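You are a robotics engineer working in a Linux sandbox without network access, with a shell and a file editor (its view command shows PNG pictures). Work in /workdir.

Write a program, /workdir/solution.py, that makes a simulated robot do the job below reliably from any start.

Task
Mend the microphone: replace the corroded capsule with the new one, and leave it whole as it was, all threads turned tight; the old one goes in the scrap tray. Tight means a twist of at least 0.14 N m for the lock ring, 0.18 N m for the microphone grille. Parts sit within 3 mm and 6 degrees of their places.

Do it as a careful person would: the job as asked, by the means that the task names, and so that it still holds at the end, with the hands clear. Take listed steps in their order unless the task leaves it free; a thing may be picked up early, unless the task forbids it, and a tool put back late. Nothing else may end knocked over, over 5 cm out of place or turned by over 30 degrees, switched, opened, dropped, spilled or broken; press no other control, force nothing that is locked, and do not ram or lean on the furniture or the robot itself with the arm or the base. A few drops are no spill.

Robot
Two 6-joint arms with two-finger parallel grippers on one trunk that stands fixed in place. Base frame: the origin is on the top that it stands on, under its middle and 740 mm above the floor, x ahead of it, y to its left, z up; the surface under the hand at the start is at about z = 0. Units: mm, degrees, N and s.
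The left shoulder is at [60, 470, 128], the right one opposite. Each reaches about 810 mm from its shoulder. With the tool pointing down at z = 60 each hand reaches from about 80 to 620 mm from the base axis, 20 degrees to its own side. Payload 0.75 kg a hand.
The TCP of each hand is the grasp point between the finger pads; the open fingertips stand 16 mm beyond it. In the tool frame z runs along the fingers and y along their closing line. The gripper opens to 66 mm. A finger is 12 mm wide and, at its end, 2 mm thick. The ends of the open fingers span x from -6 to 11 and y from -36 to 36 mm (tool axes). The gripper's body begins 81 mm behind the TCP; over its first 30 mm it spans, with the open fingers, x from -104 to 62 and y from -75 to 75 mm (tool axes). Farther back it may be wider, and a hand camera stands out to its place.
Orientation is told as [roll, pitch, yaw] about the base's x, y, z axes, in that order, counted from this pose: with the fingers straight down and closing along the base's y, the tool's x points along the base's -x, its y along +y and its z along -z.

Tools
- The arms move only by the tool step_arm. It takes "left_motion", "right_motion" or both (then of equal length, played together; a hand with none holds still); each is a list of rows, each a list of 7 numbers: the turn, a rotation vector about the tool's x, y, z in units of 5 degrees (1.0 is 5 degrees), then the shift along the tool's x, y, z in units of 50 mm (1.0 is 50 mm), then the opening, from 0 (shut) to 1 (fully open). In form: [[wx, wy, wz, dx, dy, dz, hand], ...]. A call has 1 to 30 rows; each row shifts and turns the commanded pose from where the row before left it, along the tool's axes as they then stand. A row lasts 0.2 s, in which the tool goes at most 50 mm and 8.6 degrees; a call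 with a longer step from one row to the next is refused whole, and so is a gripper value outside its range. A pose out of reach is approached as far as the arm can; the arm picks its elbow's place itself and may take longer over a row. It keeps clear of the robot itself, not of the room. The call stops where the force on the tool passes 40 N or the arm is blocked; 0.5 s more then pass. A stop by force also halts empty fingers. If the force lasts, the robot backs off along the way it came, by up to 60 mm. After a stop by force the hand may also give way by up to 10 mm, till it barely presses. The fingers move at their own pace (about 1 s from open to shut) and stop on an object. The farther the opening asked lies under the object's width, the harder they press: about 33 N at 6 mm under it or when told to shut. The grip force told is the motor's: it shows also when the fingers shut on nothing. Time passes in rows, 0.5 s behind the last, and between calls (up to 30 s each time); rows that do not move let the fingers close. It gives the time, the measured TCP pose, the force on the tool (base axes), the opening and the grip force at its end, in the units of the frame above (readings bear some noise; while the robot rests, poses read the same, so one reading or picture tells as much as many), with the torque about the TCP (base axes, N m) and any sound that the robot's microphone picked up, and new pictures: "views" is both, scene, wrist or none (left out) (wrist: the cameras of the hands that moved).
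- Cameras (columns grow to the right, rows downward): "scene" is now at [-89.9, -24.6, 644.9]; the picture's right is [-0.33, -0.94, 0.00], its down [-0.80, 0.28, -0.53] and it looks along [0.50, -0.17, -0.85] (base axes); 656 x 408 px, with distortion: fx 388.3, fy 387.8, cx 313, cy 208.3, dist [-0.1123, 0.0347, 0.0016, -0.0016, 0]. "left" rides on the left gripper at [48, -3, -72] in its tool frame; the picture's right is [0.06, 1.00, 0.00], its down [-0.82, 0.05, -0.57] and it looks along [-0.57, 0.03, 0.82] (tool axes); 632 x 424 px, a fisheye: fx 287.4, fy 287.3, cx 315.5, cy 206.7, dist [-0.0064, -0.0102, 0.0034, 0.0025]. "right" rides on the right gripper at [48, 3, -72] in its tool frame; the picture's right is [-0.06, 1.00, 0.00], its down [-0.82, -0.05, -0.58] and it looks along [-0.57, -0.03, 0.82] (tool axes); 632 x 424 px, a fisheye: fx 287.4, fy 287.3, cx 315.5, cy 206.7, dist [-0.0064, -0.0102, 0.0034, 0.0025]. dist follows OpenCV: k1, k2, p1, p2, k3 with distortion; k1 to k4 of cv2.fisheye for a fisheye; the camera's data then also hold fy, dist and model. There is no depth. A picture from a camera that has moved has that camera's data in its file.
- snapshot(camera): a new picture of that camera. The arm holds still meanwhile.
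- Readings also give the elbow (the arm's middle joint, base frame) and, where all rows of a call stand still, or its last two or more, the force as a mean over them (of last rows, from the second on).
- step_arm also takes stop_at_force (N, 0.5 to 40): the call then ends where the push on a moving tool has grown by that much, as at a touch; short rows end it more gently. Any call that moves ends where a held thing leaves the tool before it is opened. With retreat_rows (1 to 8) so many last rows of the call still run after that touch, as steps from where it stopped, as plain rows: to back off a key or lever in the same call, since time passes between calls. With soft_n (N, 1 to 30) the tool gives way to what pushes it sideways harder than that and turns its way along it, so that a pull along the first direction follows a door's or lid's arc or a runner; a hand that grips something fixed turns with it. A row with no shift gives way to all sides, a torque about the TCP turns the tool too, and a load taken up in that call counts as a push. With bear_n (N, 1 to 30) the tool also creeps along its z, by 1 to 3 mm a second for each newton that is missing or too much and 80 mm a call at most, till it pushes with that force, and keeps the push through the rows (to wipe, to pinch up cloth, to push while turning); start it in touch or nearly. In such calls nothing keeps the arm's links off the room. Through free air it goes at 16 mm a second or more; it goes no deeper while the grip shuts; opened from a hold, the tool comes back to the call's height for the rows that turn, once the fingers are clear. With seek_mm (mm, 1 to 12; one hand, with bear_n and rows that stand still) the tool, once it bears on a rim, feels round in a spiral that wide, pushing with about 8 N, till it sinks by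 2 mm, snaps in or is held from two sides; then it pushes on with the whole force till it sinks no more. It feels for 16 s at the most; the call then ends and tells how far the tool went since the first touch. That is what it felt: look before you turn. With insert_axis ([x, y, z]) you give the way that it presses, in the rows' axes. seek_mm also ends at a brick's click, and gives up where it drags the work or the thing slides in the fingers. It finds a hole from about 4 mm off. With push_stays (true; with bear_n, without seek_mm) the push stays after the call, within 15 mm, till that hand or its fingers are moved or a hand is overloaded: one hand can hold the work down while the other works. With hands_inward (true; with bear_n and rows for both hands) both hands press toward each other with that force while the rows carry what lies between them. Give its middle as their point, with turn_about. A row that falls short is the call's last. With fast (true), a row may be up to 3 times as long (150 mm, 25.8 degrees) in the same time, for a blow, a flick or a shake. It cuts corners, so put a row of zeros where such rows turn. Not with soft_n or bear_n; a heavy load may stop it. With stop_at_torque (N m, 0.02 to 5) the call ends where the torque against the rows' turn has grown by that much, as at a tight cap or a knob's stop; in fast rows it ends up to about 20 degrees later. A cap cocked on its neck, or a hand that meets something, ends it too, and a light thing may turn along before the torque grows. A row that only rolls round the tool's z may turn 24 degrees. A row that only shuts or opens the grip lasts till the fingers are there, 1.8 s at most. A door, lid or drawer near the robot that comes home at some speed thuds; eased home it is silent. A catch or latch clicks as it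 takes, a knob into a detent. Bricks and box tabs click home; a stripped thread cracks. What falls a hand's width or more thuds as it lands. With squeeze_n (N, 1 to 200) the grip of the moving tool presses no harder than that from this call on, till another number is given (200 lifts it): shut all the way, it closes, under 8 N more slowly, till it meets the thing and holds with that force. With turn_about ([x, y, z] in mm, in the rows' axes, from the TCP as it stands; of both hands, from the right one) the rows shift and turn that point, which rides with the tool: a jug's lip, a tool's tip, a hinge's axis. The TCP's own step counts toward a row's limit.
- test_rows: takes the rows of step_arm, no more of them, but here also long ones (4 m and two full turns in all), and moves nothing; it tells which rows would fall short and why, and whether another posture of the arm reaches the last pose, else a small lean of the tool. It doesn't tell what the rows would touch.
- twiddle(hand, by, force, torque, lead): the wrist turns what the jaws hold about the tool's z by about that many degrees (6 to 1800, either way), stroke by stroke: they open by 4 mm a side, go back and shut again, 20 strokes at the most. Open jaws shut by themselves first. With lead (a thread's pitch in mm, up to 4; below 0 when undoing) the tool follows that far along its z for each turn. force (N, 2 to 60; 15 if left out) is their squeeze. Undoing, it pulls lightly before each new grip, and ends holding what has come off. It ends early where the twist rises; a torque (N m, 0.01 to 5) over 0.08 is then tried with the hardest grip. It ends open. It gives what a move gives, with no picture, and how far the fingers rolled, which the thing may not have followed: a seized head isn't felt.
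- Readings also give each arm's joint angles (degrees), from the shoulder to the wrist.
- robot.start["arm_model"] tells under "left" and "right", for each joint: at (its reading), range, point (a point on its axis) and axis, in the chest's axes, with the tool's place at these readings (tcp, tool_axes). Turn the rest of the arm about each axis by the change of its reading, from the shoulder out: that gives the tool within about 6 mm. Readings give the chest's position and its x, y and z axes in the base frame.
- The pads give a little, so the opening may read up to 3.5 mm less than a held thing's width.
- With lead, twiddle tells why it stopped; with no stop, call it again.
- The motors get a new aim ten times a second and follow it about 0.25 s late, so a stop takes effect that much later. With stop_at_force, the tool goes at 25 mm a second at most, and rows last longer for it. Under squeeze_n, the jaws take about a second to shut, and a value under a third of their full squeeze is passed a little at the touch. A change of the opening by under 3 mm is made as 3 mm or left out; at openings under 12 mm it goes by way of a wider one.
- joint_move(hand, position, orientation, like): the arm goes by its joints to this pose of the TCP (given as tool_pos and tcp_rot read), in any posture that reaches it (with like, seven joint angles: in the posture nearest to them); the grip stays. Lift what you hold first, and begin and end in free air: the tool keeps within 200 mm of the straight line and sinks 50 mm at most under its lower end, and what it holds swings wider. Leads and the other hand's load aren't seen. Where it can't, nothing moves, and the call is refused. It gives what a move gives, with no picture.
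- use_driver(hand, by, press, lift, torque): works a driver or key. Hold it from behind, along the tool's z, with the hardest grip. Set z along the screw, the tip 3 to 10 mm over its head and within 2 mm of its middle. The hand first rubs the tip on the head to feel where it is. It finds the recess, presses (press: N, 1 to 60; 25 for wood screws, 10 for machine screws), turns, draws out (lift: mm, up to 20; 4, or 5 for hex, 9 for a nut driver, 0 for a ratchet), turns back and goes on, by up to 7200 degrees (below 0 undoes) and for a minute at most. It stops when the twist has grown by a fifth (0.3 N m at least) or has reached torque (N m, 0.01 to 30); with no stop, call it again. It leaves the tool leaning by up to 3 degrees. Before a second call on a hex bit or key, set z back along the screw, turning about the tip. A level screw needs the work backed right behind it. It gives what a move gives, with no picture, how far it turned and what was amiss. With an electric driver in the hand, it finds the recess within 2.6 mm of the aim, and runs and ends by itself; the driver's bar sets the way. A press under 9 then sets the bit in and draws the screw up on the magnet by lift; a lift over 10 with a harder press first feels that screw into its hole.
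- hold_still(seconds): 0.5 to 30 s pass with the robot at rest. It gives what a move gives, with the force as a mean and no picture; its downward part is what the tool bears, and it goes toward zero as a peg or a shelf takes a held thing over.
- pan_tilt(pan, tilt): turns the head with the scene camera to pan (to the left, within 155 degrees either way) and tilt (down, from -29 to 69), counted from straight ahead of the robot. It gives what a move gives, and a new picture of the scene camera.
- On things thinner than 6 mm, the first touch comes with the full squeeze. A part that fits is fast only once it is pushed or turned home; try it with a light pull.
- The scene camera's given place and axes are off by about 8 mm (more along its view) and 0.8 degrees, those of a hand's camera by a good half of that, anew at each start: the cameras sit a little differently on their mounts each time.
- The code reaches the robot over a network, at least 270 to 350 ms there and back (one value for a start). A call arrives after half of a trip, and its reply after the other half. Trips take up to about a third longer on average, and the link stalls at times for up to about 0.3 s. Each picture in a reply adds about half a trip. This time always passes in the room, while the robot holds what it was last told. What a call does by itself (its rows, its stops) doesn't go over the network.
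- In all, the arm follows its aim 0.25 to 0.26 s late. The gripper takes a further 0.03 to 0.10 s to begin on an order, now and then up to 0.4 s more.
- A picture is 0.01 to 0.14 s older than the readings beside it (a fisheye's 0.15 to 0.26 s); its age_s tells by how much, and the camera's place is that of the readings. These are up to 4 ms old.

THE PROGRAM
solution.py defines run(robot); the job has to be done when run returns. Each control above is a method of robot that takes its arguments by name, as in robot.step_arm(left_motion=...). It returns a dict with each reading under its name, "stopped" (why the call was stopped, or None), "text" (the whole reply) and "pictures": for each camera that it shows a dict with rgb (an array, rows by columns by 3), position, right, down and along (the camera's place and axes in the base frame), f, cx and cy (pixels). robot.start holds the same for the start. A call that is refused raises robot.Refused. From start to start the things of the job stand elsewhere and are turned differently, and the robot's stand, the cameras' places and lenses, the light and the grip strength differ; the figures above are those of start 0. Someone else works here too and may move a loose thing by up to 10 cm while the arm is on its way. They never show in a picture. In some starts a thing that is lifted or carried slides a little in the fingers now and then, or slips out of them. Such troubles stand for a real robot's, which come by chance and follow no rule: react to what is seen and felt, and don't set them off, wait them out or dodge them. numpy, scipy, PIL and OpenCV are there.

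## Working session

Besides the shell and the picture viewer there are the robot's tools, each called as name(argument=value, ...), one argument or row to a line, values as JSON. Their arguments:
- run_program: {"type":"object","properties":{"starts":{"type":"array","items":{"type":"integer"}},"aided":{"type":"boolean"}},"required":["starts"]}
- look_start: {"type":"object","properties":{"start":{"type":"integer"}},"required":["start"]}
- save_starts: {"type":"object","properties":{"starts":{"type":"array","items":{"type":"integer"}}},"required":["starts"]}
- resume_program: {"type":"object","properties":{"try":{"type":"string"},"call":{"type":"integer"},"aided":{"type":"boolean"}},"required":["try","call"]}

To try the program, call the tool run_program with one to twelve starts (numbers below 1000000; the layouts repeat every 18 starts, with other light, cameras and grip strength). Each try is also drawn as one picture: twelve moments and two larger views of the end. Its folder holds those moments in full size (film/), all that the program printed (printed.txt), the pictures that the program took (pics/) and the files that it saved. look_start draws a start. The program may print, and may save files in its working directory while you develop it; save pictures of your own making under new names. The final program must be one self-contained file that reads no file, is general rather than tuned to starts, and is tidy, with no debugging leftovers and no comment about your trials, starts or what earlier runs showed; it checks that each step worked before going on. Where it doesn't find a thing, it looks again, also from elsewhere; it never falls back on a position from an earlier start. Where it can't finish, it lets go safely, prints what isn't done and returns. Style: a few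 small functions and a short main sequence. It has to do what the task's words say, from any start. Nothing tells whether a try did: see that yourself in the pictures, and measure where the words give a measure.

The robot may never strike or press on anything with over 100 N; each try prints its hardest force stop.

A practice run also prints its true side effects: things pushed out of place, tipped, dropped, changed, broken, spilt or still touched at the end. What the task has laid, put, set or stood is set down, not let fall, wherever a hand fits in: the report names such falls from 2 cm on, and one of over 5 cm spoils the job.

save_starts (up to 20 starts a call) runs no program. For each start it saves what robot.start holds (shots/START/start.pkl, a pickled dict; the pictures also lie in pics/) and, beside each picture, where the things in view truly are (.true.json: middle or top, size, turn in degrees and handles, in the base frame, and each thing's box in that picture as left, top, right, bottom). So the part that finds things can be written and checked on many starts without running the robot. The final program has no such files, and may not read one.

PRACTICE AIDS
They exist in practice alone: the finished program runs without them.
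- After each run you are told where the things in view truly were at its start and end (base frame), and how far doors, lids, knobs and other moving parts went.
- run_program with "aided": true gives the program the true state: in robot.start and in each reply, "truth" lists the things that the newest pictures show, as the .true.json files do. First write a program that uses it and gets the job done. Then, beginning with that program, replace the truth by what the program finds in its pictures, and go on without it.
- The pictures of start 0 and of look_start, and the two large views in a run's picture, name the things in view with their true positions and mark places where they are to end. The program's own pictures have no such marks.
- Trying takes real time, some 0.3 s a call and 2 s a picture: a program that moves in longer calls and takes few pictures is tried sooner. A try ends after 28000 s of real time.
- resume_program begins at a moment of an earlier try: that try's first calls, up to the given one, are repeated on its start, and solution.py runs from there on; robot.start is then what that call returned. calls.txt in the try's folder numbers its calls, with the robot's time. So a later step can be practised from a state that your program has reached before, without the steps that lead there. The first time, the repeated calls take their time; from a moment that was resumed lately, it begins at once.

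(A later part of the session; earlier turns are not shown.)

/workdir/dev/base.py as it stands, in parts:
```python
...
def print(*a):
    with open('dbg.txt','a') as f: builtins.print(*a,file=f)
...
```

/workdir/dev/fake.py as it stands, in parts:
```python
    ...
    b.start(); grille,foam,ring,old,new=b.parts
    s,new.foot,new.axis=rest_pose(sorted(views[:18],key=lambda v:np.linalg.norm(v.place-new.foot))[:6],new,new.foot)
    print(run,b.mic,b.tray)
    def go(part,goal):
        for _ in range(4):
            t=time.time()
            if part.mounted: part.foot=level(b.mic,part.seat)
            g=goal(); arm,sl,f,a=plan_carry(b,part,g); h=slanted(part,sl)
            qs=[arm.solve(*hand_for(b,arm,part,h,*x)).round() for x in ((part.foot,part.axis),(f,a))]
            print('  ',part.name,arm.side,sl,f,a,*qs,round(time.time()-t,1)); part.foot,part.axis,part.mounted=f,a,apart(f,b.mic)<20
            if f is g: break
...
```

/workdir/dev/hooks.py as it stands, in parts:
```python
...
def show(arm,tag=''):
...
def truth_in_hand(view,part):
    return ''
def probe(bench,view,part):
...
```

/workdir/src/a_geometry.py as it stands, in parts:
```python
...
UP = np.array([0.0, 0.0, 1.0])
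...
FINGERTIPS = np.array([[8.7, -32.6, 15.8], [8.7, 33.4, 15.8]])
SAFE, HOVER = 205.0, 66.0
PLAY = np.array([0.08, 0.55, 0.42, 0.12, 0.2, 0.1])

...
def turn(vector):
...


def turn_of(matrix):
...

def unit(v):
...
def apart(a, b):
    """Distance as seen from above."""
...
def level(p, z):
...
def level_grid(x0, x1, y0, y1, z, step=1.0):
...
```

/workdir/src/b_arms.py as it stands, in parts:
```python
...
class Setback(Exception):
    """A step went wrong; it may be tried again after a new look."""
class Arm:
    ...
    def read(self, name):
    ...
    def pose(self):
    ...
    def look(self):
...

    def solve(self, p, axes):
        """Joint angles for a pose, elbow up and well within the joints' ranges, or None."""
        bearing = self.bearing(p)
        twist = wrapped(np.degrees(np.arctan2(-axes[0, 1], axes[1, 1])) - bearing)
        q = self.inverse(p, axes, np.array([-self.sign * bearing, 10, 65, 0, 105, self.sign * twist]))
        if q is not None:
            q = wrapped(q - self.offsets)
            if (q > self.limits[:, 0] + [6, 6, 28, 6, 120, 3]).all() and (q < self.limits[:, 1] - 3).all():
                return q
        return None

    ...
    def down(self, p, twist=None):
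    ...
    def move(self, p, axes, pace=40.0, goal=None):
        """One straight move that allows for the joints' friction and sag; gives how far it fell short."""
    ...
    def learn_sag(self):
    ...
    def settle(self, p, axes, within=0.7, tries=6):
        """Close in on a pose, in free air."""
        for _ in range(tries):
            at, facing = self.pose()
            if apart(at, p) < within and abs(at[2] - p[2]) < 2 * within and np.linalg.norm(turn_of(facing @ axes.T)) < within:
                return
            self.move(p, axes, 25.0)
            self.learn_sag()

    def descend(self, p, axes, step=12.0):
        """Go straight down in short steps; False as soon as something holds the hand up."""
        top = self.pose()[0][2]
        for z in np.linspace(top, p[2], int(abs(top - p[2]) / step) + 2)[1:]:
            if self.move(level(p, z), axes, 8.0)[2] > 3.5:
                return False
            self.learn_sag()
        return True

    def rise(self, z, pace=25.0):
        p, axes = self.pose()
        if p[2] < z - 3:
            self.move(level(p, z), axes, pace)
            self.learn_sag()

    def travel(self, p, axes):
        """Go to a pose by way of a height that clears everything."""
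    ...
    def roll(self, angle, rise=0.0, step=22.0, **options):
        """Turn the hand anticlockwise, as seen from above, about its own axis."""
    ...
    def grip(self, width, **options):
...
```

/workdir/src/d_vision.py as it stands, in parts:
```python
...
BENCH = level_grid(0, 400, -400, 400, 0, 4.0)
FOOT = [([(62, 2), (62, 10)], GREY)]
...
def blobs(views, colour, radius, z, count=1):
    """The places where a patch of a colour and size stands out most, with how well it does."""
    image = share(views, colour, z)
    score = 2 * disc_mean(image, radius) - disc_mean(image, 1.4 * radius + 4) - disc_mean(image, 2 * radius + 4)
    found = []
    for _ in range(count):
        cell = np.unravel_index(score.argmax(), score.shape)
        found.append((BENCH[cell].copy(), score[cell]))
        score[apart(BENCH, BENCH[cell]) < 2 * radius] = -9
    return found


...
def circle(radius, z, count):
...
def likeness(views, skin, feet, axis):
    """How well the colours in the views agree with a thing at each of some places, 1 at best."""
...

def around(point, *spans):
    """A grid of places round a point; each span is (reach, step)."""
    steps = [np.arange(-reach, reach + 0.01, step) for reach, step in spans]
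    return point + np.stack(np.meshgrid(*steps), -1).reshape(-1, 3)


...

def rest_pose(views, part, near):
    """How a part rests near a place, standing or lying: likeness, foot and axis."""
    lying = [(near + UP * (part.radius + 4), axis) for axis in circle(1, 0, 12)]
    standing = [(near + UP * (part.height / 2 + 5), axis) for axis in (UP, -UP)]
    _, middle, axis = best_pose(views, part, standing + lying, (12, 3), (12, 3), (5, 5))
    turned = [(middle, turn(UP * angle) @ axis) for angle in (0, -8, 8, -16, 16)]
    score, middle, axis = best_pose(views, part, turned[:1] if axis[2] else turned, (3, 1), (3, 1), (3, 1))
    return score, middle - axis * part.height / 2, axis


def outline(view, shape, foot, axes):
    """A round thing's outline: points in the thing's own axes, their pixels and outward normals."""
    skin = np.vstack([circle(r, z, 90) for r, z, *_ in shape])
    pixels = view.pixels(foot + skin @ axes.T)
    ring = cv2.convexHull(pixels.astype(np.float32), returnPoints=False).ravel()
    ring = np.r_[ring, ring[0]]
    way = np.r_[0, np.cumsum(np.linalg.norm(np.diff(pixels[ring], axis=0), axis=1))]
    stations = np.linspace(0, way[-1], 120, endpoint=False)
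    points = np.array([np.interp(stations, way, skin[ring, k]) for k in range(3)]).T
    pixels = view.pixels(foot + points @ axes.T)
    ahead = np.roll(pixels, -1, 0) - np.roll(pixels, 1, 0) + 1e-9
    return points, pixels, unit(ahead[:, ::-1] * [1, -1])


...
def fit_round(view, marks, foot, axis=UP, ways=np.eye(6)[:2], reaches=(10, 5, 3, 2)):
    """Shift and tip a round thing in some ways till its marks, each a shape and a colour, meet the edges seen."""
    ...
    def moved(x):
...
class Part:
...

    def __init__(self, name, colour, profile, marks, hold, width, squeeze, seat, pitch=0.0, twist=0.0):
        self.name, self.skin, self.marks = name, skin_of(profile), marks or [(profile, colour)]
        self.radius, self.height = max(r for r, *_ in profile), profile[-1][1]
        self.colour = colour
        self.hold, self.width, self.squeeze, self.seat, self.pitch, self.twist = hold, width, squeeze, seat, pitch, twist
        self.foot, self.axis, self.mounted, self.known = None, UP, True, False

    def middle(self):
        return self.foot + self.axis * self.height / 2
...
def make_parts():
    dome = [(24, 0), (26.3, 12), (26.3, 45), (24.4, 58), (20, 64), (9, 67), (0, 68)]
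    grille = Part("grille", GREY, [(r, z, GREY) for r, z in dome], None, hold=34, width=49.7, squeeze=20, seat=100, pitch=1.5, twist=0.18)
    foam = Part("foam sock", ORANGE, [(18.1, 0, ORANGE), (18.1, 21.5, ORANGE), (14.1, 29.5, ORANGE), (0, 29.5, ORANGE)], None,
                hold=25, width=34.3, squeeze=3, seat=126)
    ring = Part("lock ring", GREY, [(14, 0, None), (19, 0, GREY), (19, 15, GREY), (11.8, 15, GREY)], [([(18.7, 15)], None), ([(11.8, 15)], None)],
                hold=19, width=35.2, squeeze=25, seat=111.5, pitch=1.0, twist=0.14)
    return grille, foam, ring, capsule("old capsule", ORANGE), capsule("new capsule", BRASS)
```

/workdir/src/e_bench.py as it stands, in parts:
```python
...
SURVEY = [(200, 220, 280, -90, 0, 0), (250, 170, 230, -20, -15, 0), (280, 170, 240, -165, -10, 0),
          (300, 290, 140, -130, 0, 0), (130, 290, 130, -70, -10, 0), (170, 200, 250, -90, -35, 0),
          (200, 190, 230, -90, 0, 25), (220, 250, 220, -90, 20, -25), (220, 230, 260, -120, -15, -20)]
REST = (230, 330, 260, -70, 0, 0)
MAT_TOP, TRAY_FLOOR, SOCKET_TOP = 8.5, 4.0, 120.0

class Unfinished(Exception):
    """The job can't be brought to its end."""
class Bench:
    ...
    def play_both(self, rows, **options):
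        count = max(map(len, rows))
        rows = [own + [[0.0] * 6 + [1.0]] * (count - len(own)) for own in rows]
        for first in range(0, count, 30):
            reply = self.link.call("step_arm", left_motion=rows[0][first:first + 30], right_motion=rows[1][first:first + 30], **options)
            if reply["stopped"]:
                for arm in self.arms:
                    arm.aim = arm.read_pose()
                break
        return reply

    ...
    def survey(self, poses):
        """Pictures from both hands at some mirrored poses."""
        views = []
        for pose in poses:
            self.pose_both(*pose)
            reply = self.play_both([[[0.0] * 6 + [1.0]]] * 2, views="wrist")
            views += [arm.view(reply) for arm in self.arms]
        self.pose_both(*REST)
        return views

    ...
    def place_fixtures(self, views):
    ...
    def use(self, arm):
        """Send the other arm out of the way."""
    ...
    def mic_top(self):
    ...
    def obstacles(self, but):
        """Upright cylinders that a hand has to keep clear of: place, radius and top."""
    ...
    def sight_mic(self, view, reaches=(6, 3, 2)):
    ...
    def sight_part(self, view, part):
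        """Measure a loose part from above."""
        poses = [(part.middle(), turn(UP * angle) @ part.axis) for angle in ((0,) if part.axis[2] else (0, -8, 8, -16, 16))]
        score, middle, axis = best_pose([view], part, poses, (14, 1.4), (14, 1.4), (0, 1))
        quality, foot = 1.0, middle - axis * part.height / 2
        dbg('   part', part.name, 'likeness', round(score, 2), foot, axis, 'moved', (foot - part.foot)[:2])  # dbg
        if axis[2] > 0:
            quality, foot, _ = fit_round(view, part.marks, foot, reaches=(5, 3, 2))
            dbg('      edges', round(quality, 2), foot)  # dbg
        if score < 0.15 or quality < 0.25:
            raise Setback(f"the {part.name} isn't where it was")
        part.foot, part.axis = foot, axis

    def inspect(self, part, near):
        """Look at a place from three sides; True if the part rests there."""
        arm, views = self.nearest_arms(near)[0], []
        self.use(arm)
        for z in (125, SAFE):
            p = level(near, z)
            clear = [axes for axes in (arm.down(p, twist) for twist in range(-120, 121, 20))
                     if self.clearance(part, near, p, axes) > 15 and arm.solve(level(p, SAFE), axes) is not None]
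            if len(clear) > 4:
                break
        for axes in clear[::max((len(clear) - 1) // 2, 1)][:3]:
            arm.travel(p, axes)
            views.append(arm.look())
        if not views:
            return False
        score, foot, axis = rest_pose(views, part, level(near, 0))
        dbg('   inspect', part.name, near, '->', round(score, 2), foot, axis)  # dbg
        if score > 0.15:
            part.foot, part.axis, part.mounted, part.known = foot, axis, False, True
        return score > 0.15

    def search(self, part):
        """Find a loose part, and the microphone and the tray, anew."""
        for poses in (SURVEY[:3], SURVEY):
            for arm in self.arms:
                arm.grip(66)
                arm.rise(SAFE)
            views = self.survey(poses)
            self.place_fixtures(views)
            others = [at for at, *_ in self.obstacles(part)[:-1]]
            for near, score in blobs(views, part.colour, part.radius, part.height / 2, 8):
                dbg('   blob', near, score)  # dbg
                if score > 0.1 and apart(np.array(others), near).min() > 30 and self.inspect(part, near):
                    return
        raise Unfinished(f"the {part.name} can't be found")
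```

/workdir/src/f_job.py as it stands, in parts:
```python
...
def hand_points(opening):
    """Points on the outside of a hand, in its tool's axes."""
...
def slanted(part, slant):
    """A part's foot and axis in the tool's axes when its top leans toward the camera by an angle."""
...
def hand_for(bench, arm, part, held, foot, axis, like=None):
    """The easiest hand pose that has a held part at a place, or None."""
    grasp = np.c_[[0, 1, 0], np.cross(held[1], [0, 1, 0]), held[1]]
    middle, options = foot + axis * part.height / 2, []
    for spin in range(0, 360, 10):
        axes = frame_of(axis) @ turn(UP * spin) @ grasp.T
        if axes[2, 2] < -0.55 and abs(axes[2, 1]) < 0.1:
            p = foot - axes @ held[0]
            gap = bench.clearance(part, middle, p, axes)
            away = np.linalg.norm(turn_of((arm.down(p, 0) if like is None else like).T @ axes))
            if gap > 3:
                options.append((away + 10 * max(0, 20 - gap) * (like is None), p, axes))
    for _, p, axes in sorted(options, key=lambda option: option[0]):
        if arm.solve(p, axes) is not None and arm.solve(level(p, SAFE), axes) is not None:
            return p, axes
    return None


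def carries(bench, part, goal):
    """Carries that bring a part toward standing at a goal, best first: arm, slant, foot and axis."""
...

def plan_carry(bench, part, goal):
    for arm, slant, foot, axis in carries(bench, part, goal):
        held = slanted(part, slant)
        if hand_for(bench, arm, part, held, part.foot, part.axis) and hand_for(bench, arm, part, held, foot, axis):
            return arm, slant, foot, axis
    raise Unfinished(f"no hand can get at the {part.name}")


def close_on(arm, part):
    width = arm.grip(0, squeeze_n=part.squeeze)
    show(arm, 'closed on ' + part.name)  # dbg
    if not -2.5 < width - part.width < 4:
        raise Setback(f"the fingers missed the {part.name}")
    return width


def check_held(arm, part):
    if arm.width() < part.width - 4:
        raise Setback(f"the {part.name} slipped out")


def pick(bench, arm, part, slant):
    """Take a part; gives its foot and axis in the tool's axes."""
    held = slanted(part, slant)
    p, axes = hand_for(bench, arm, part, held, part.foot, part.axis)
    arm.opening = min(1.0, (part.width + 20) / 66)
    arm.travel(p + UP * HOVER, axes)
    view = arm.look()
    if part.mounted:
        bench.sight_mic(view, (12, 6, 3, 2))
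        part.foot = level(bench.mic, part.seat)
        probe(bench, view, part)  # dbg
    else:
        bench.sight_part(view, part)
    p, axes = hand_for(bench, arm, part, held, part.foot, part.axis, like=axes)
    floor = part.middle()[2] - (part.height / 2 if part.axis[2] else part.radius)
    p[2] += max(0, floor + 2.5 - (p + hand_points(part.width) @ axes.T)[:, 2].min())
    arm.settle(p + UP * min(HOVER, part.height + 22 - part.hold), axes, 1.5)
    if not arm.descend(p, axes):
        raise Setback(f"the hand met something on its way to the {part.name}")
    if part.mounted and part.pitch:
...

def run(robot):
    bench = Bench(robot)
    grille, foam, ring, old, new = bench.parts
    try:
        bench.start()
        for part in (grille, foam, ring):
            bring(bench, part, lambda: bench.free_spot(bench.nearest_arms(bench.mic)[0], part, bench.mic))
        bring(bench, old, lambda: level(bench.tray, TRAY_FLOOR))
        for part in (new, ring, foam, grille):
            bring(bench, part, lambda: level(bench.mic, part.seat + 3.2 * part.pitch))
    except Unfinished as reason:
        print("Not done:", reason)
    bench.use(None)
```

```bash
cd /workdir/src && python3 - <<'E'
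s=open('b_arms.py').read()
s=s.replace('''    def solve(self, p, axes):
        """Joint angles for a pose, elbow up and well within the joints' ranges, or None."""''','''    def solve(self, p, axes, bend=22):
        """Joint angles for a pose, within the joints' ranges and with the elbow up and bent, or None."""''')
s=s.replace("[6, 6, 28, 6, 120, 3]","[6, 6, bend, 6, 120, 3]")
s=s.replace("            if self.move(level(p, z), axes, 8.0)[2] > 3.5:\n","            short = self.move(level(p, z), axes, 8.0)[2]\n            if short > 8 or short > 2.5 and self.read(\"wrist_force\")[2] > 9:\n")
s=s.replace("abs(at[2] - p[2]) < 2 * within and np.linalg.norm(turn_of(facing @ axes.T)) < within:","abs(at[2] - p[2]) < within + 1.5 and np.linalg.norm(turn_of(facing @ axes.T)) < within + 0.2:")
s=s.replace('''    def rise(self, z, pace=25.0):
        p, axes = self.pose()
        if p[2] < z - 3:
            self.move(level(p, z), axes, pace)
            self.learn_sag()
''','''    def rise(self, z, step=200.0):
        p, axes = self.pose()
        if p[2] < z - 3:
            for height in np.linspace(p[2], z, int((z - p[2]) / step) + 2)[1:]:
                self.move(level(p, height), axes, min(step, 25.0))
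                self.learn_sag()
''')
open('b_arms.py','w').write(s)

s=open('d_vision.py').read()
a=s.index('def rest_pose'); b=s.index('def outline')
s=s[:a]+'''def rest_pose(views, part, near, floors):
    """How a part rests near a place, standing or lying on one of some floors: likeness, foot and axis."""
    found = []
    for axes, rise, favour in (([UP], part.height / 2, 0.05), ([-UP], part.height / 2, 0), (circle(1, 0, 12), part.radius - 1, 0)):
        poses = [(level(near, floor + rise), axis) for axis in axes for floor in floors]
        _, middle, axis = best_pose(views, part, poses, 15, 3)
        score, middle, axis = best_pose(views, part, variants(middle, axis), 3, 1)
        found.append((score + favour, middle - axis * part.height / 2, axis))
    return max(found, key=lambda entry: entry[0])


'''+s[b:]
a=s.index('def around'); b=s.index('def rest_pose')
s=s[:a]+'''def variants(middle, axis):
    return [(middle, turn(UP * angle) @ axis) for angle in ((0,) if axis[2] else (0, -8, 8, -16, 16))]


def best_pose(views, part, poses, reach, step):
    """The likeliest of some (middle, axis) poses, each shifted about on a grid: likeness, middle and axis."""
    shifts, tried = level_grid(-reach, reach + 0.1, -reach, reach + 0.1, 0, step).reshape(-1, 3), []
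    for middle, axis in poses:
        score = likeness(views, part.skin, middle + shifts - axis * part.height / 2, axis)
        tried.append((score.max(), middle + shifts[score.argmax()], axis))
    return max(tried, key=lambda entry: entry[0])


'''+s[b:]
s=s.replace("seat, pitch=0.0, twist=0.0):","seat, pitch=0.0, twist=0.0, flat=0):").replace("        self.hold, self.width, self.squeeze, self.seat, self.pitch, self.twist = hold, width, squeeze, seat, pitch, twist\n","        self.hold, self.width, self.squeeze, self.seat = hold, width, squeeze, seat\n        self.pitch, self.twist, self.flat = pitch, twist, flat\n")
s=s.replace("twist=0.18)","twist=0.18, flat=30)").replace("twist=0.14)","twist=0.14, flat=45)")
s=s.replace("None, UP, True, False\n","None, UP, True, False\n        self.holder = self.held = None\n")
s=s.replace("    found = []\n    for _ in range(count):","    score[(apart(BENCH, 0) < 75) | (apart(abs(BENCH), np.array([60, 470, 0])) < 170)] = -9\n    found = []\n    for _ in range(count):")
open('d_vision.py','w').write(s)

s=open('e_bench.py').read()
s=s.replace("rows = [own + [[0.0] * 6 + [1.0]] * (count - len(own)) for own in rows]","rows = [own + [[0.0] * 6 + [arm.opening]] * (count - len(own)) for arm, own in zip(self.arms, rows)]")
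s=s.replace("count = max(map(len, rows))","count = max(1, *map(len, rows))").replace("self.play_both([[[0.0] * 6 + [1.0]]] * 2, views","self.play_both([[], []], views")
s=s.replace('''        poses = [(part.middle(), turn(UP * angle) @ part.axis) for angle in ((0,) if part.axis[2] else (0, -8, 8, -16, 16))]
        score, middle, axis = best_pose([view], part, poses, (14, 1.4), (14, 1.4), (0, 1))
''','''        score, middle, axis = best_pose([view], part, variants(part.middle(), part.axis), 14, 1.4)
''')
s=s.replace('''        if score < 0.15 or quality < 0.25:
''','''        if score < 0.12 or quality < 0.3:
            part.known = False
''')
s=s.replace("rest_pose(views, part, level(near, 0))","rest_pose(views, part, near, [TRAY_FLOOR] if apart(near, self.tray) < 50 else [0, MAT_TOP, HOLDER_FLOOR])")
s=s.replace("MAT_TOP, TRAY_FLOOR, SOCKET_TOP = 8.5, 4.0, 120.0","MAT_TOP, HOLDER_FLOOR, TRAY_FLOOR, SOCKET_TOP = 8.5, 11.0, 4.0, 120.0")
a=s.index('    def search(')
s=s[:a]+'''    def look_again(self, poses):
        """Lift the hands and survey the bench, where things may have been moved."""
        for arm in self.arms:
            arm.rise(SAFE)
        self.use(None)
        views = self.survey(poses)
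        self.place_fixtures(views)
        return views

    def search(self, part):
        """Find a loose part anew."""
        for poses in (SURVEY[:3], SURVEY):
            views = self.look_again(poses)
            others = np.array([at for at, *_ in self.obstacles(part)[:-1]])
            for near, score in blobs(views, part.colour, part.radius, part.height / 2, 8):
                dbg('   blob', near, score)  # dbg
                if score > 0.1 and apart(others, near).min() > 35 and self.inspect(part, near):
                    return
        raise Unfinished(f"the {part.name} can't be found")

    def sight_mounted(self, view, part):
        """How far a part on the microphone stands above its seat; None if it isn't there."""
        probe(self, view, part)  # dbg
        return 0.0


'''
open('e_bench.py','w').write(s)

s=open('f_job.py').read()
s=s.replace('''        if arm.solve(p, axes) is not None and arm.solve(level(p, SAFE), axes) is not None:
''','''        if all(arm.solve(at, axes, 36 if like is None else 22) is not None for at in (p, level(p, max(SAFE, p[2] + HOVER)))):
''')
a=s.index('def plan_carry')
s=s[:a]+'''def plan_carry(bench, part, goal):
    for arm, slant, foot, axis in carries(bench, part, goal):
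        if part.holder:
            if arm is part.holder and hand_for(bench, arm, part, part.held, foot, axis):
                return arm, slant, foot, axis
        elif all(hand_for(bench, arm, part, slanted(part, slant), *pose) for pose in ((part.foot, part.axis), (foot, axis))):
            return arm, slant, foot, axis
    raise Unfinished(f"no hand can get at the {part.name}")


def close_on(arm, part, squeeze):
    width = arm.grip(0, squeeze_n=squeeze)
    show(arm, 'closed on ' + part.name)  # dbg
    if not -2.5 < width - part.width < 5:
        raise Setback(f"the fingers missed the {part.name}")
    return width


def check_held(part):
    if part.holder.width() < part.width - 4:
        raise Setback(f"the {part.name} slipped out")


def pick(bench, arm, part, slant):
    """Take a part from the bench or off the microphone."""
    held = slanted(part, slant)
    p, axes = hand_for(bench, arm, part, held, part.foot, part.axis)
    arm.opening = min(1.0, (part.width + 20) / 66)
    arm.travel(p + UP * HOVER, axes)
    view = arm.look()
    if part.mounted:
        bench.sight_mic(view, (12, 6, 3, 2))
        part.foot = level(bench.mic, part.seat + bench.sight_mounted(view, part))
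    else:
        bench.sight_part(view, part)
    p, axes = hand_for(bench, arm, part, held, part.foot, part.axis, like=axes)
    floor = part.middle()[2] - (part.height / 2 if part.axis[2] else part.radius)
    p[2] += max(0, floor + 2.5 - (p + hand_points(part.width) @ axes.T)[:, 2].min())
    arm.settle(p + UP * min(HOVER, part.height + 22 - part.hold), axes, 2.0)
    if not arm.descend(p, axes, 16.0):
        raise Setback(f"the hand met something on its way to the {part.name}")
    if part.mounted and part.pitch:
        unscrew(bench, arm, part)
    else:
        arm.settle(p, axes, 1.0, 4)
        for _ in range(4):
            if close_on(arm, part, part.squeeze) < part.width + 1.0 or not part.flat or slant:
                break
            arm.grip(part.width + 12)
            arm.roll(-np.copysign(part.flat / 4, arm.twist()))
        else:
            close_on(arm, part, part.squeeze)
        p, axes = arm.pose()
        held = axes.T @ (part.foot - p) * [1, 0, 1], unit(axes.T @ part.axis * [1, 0, 1])
    part.holder, part.held, part.known = arm, held, False
    in_hand(arm.look(), part)  # dbg
    if part.mounted:
        part.mounted = False
        arm.rise(bench.mic_top() + 6 + part.hold, 14.0)


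def in_hand(view, part):
    """Measure how a part sits in the fingers now."""
    (p, axes), held = view.tool, part.held
    ways = np.r_[np.c_[axes.T, np.zeros((3, 3))], [[0, 0, 0, *axes[:, 1]]]]
    quality, foot, axis = fit_round(view, part.marks, view.in_hand(held[0]), axes @ held[1], ways, (12, 6, 3, 2))
    foot, axis = axes.T @ (foot - p), axes.T @ axis
    dbg('   in hand', part.name, round(quality, 2), 'shift', foot - held[0], 'pitch', np.degrees(np.arcsin(np.cross(held[1], axis)[1])).round(1), truth_in_hand(view, part))  # dbg
    return held


def put(bench, part, foot, axis):
    """Set a held part down, on the microphone or elsewhere, and look at it."""
    arm, on_mic = part.holder, apart(foot, bench.mic) < 20
    p, axes = hand_for(bench, arm, part, part.held, foot, axis)
    check_held(part)
    arm.travel(p + UP * HOVER, axes)
    check_held(part)
    view = arm.look()
    part.held = in_hand(view, part)
    if on_mic:
        bench.sight_mic(view, (12, 6, 3, 2))
        foot = level(bench.mic, foot[2])
    p, axes = hand_for(bench, arm, part, part.held, foot, axis, like=axes)
    arm.settle(p + UP * (bench.mic_top() + 5 - foot[2] if on_mic else 10), axes, 0.6 if on_mic else 3.0)
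    show(arm, 'entry')  # dbg
    check_held(part)
    went = arm.descend(p + UP * 2, axes, 10.0)
    show(arm, f'down {went}')  # dbg
    if went:
        arm.move(p - UP / 2, axes, 4.0)
    elif on_mic:
        arm.look()  # dbg
        raise Setback(f"the {part.name} doesn't go on")
    show(arm, 'put')  # dbg
    arm.grip(part.width + 20)
    part.foot, part.axis, part.mounted, part.known, part.holder = foot, axis, on_mic, True, None
    if on_mic and part.pitch:
        screw(bench, arm, part)
    arm.rise(p[2] + HOVER)
    view = arm.look()
    if on_mic:
        bench.sight_mic(view)
        bench.sight_mounted(view, part)
    else:
        bench.sight_part(view, part)


# ---------------------------------------------------------------- threads

def regrip(bench, arm, part, z, way, squeeze):
    """Let go, roll back as far as the wrist may, by whole flats, and take the part again at its middle."""
    arm.grip(part.width + 17)
    arm.roll(-way * ((168 + way * arm.twist()) // part.flat) * part.flat)
    bench.sight_mic(arm.look())
    arm.settle(level(bench.mic, z + part.hold), arm.down(bench.mic), 0.7, 5)
    close_on(arm, part, squeeze)


def unscrew(bench, arm, part):
    """Undo a part stroke by stroke till it lifts off and the microphone stays standing."""
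    for stroke in range(8):
        regrip(bench, arm, part, part.seat + min(stroke, 3) * part.pitch, 1, LIGHT if stroke else part.squeeze)
        if stroke == 0:
            arm.roll(50, step=10)
        arm.roll(166 - arm.twist(), step=16, squeeze_n=LIGHT)
        show(arm, 'unscrewed')  # dbg
        if stroke >= 3:
            close_on(arm, part, part.squeeze)
            p, axes = level(bench.mic, arm.pose()[0][2]), arm.down(bench.mic)
            arm.move(p + UP * 14, axes, 4.0)
            raised = fit_round(arm.look(), FOOT, bench.mic, ways=np.eye(6)[:3])[1][2]
            show(arm, f'pulled, foot at {raised:.1f}')  # dbg
            if raised < 2.5:
                arm.learn_sag()
                return
            arm.move(p, axes, 4.0)
    raise Unfinished(f"the {part.name} doesn't come off")


def tighten(arm, part, idle):
    """Turn on in small steps after a stop; True if the twist shows the thread to be tight."""
    close_on(arm, part, part.squeeze)
    for _ in range(6):
        if arm.twist() > -170:
            arm.roll(-3)
        twist = arm.read("ft_torque")[2] - idle
        show(arm, f'tighten {twist:.2f}')  # dbg
        if twist > part.twist + 0.2:
            break
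    return twist > part.twist + 0.08


def screw(bench, arm, part):
    idle = []
    for stroke in range(7):
        regrip(bench, arm, part, part.seat + max(3 - stroke, 0) * part.pitch, -1, LIGHT if stroke < 4 else part.squeeze)
        stopped = arm.roll(-162 - arm.twist(), -part.pitch - 1.5, step=12, stop_at_torque=0.2)["stopped"]
        show(arm, 'screwed')  # dbg
        if not stopped:
            idle.append(arm.read("ft_torque")[2])
        elif tighten(arm, part, min(idle, default=0.1)):
            arm.grip(part.width + 17)
            return
    raise Unfinished(f"the {part.name} doesn't get tight")


# ---------------------------------------------------------------- the job

def recover(bench, part):
    """After a setback: open the hands that hold nothing, and look where things are now."""
    if part.holder and part.holder.width() < part.width - 4:
        part.foot, part.holder = level(part.holder.pose()[0], 0), None
    for arm in bench.arms:
        if arm is not part.holder and arm.opening == 0:
            arm.grip(part.width + 20)
    if part.mounted or part.holder:
        bench.look_again(SURVEY[:3])
    else:
        bench.search(part)


def bring(bench, part, goal):
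    """Bring a part to stand at the place that goal() gives, looking anew after each setback."""
    setback = None
    for _ in range(10):
        try:
            if setback:
                recover(bench, part)
                setback = None
            if part.mounted:
                part.foot = level(bench.mic, part.seat)
            elif not (part.known or part.holder or bench.inspect(part, part.foot)):
                bench.search(part)
            target = goal()
            arm, slant, foot, axis = plan_carry(bench, part, target)
            dbg('CARRY', part.name, arm.side, slant, part.foot, part.axis, '->', foot, axis)  # dbg
            if not part.holder:
                bench.use(arm)
                pick(bench, arm, part, slant)
            put(bench, part, foot, axis)
            if foot is target:
                return
        except Setback as error:
            setback = error
            dbg('SETBACK', setback)  # dbg
            show(arm, 'setback')  # dbg
            arm.look()  # dbg
    raise Unfinished(f"the {part.name} can't be brought to its place: {setback}")


'''+s[s.index('def run('):]
open('f_job.py','w').write(s)
s=open('a_geometry.py').read()
s=s.replace("SAFE, HOVER = 205.0, 66.0","SAFE, HOVER = 205.0, 66.0\nLIGHT = 8")
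open('a_geometry.py','w').write(s)
E
cd ../dev; sed -i 's/new,new.foot)$/new,new.foot,[0,8.5,11])/' fake.py; cat >> fake.py <<'E'
    for p in (foam,grille,ring):
        for ax in (-UP,np.array([1.,0,0]),np.array([0,1.,0]),np.array([0,-1.,0])):
            p.mounted=False; p.axis=ax; p.foot=np.array([120,-110,p.height/2 if ax[2] else p.radius])-ax*p.height/2; print('--',ax)
            try: go(p,lambda:level(b.mic,p.seat))
            except Unfinished as e: print(e)
E
python3 fake.py 021_start0 | cut -c1-140
```

```text
021_start0 [272.  -4.   0.] [ 224. -192.    0.]
   grille right 0 [148. -84.   0.] [0. 0. 1.] [65. 33. 60. -0. 87. -5.] [ 77.  17. 106.  -0.  57. -13.] 0.1
   foam sock right 0 [  96. -168.    0.] [0. 0. 1.] [65. 33. 57. -0. 90. -5.] [ 83.   4. 127.  -0.  49.   3.] 0.1
   lock ring right 0 [ 300. -300.    0.] [0. 0. 1.] [65. 33. 60. -0. 87. -5.] [ 35.   3. 130.  -0.  47.  -5.] 0.1
   old capsule right 0 [ 224. -192.    4.] [0. 0. 1.] [65. 33. 58. -0. 90. -5.] [ 59.   5. 122.  -0.  53.  -1.] 0.1
   new capsule left -15 [272.  -4. 109.] [0. 0. 1.] [ 84.   4. 126.   5.  34. -25.] [68. 22. 76. -4. 65.  4.] 0.2
-- [-0. -0. -1.]
no hand can get at the foam sock
-- [1. 0. 0.]
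no hand can get at the foam sock
-- [0. 1. 0.]
no hand can get at the foam sock
-- [ 0. -1.  0.]
no hand can get at the foam sock
-- [-0. -0. -1.]
   grille right 135 [ 112.2  -160.65   26.3 ] [-0.59 -0.8   0.  ] [ 93.  -2. 144. -96.  23. 122.] [ 73.  28. 101.  14.  94.  15.] 0.1
   grille right 45 [  92. -188.    0.] [0. 0. 1.] [106.  -6. 156. -91.  34. 134.] [107.  18. 120. -35.  76. -33.] 0.1
   grille right 0 [272.  -4. 100.] [0. 0. 1.] [ 83.  -1. 131.  -0.  50.   3.] [65. 33. 60. -0. 87. -5.] 0.1
-- [1. 0. 0.]
   grille right 90 [  78.42 -156.83   26.3 ] [ 0.4  -0.92  0.  ] [ 82.  12. 114.  -0.  54. -98.] [ 84.   0. 129.  -0.  50. -29.] 0.0
   grille right 45 [  92. -188.    0.] [0. 0. 1.] [  60.   -6.  156.   91.   34. -134.] [107.  18. 120. -35.  76. -33.] 0.1
   grille right 0 [272.  -4. 100.] [0. 0. 1.] [ 83.  -1. 131.  -0.  50.   3.] [65. 33. 60. -0. 87. -5.] 0.1
-- [0. 1. 0.]
   grille right 90 [  78.42 -156.83   26.3 ] [ 0.4  -0.92  0.  ] [ 80.  11. 115.  -0.  54. 170.] [ 84.   0. 129.  -0.  50. -29.] 0.0
   grille right 45 [  92. -188.    0.] [0. 0. 1.] [  60.   -6.  156.   91.   34. -134.] [107.  18. 120. -35.  76. -33.] 0.1
   grille right 0 [272.  -4. 100.] [0. 0. 1.] [ 83.  -1. 131.  -0.  50.   3.] [65. 33. 60. -0. 87. -5.] 0.1
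-- [ 0. -1.  0.]
   grille right 45 [  92. -188.    0.] [0. 0. 1.] [  75.    2.  146.  136.   15. -148.] [107.  18. 120. -35.  76. -33.] 0.1
   grille right 0 [272.  -4. 100.] [0. 0. 1.] [ 83.  -1. 131.  -0.  50.   3.] [65. 33. 60. -0. 87. -5.] 0.1
-- [-0. -0. -1.]
   lock ring right -135 [  96.46 -181.97   19.  ] [-0.59 -0.8   0.  ] [104.  17. 127. -63.  52. -47.] [  73.   28.  104.   14.   91. -165.] 
   lock ring right 45 [  92. -188.    0.] [0. 0. 1.] [109.  -5. 157. -92.  36. 139.] [107.  20. 120. -36.  74. -31.] 0.1
   lock ring right 0 [272.   -4.  111.5] [0. 0. 1.] [ 83.   2. 132.  -0.  46.   3.] [65. 33. 60. -0. 87. -5.] 0.1
-- [1. 0. 0.]
   lock ring right 90 [  89.   -181.12   19.  ] [ 0.4  -0.92  0.  ] [  80.   13.  114.   -0.   53. -100.] [ 83.  -0. 132.  -0.  48. -30.] 0.
   lock ring right 45 [  92. -188.    0.] [0. 0. 1.] [  57.   -5.  157.   92.   36. -139.] [107.  20. 120. -36.  74. -31.] 0.1
   lock ring right 0 [272.   -4.  111.5] [0. 0. 1.] [ 83.   2. 132.  -0.  46.   3.] [65. 33. 60. -0. 87. -5.] 0.1
-- [0. 1. 0.]
   lock ring right 90 [  89.   -181.12   19.  ] [ 0.4  -0.92  0.  ] [ 80.  13. 113.  -0.  53. 171.] [ 83.  -0. 132.  -0.  48. -30.] 0.0
   lock ring right 45 [  92. -188.    0.] [0. 0. 1.] [  57.   -5.  157.   92.   36. -139.] [107.  20. 120. -36.  74. -31.] 0.1
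   lock ring right 0 [272.   -4.  111.5] [0. 0. 1.] [ 83.   2. 132.  -0.  46.   3.] [65. 33. 60. -0. 87. -5.] 0.1
-- [ 0. -1.  0.]
   lock ring right 45 [  92. -188.    0.] [0. 0. 1.] [  74.    2.  148.  140.   18. -153.] [107.  20. 120. -36.  74. -31.] 0.1
   lock ring right 0 [272.   -4.  111.5] [0. 0. 1.] [ 83.   2. 132.  -0.  46.   3.] [65. 33. 60. -0. 87. -5.] 0.1
```

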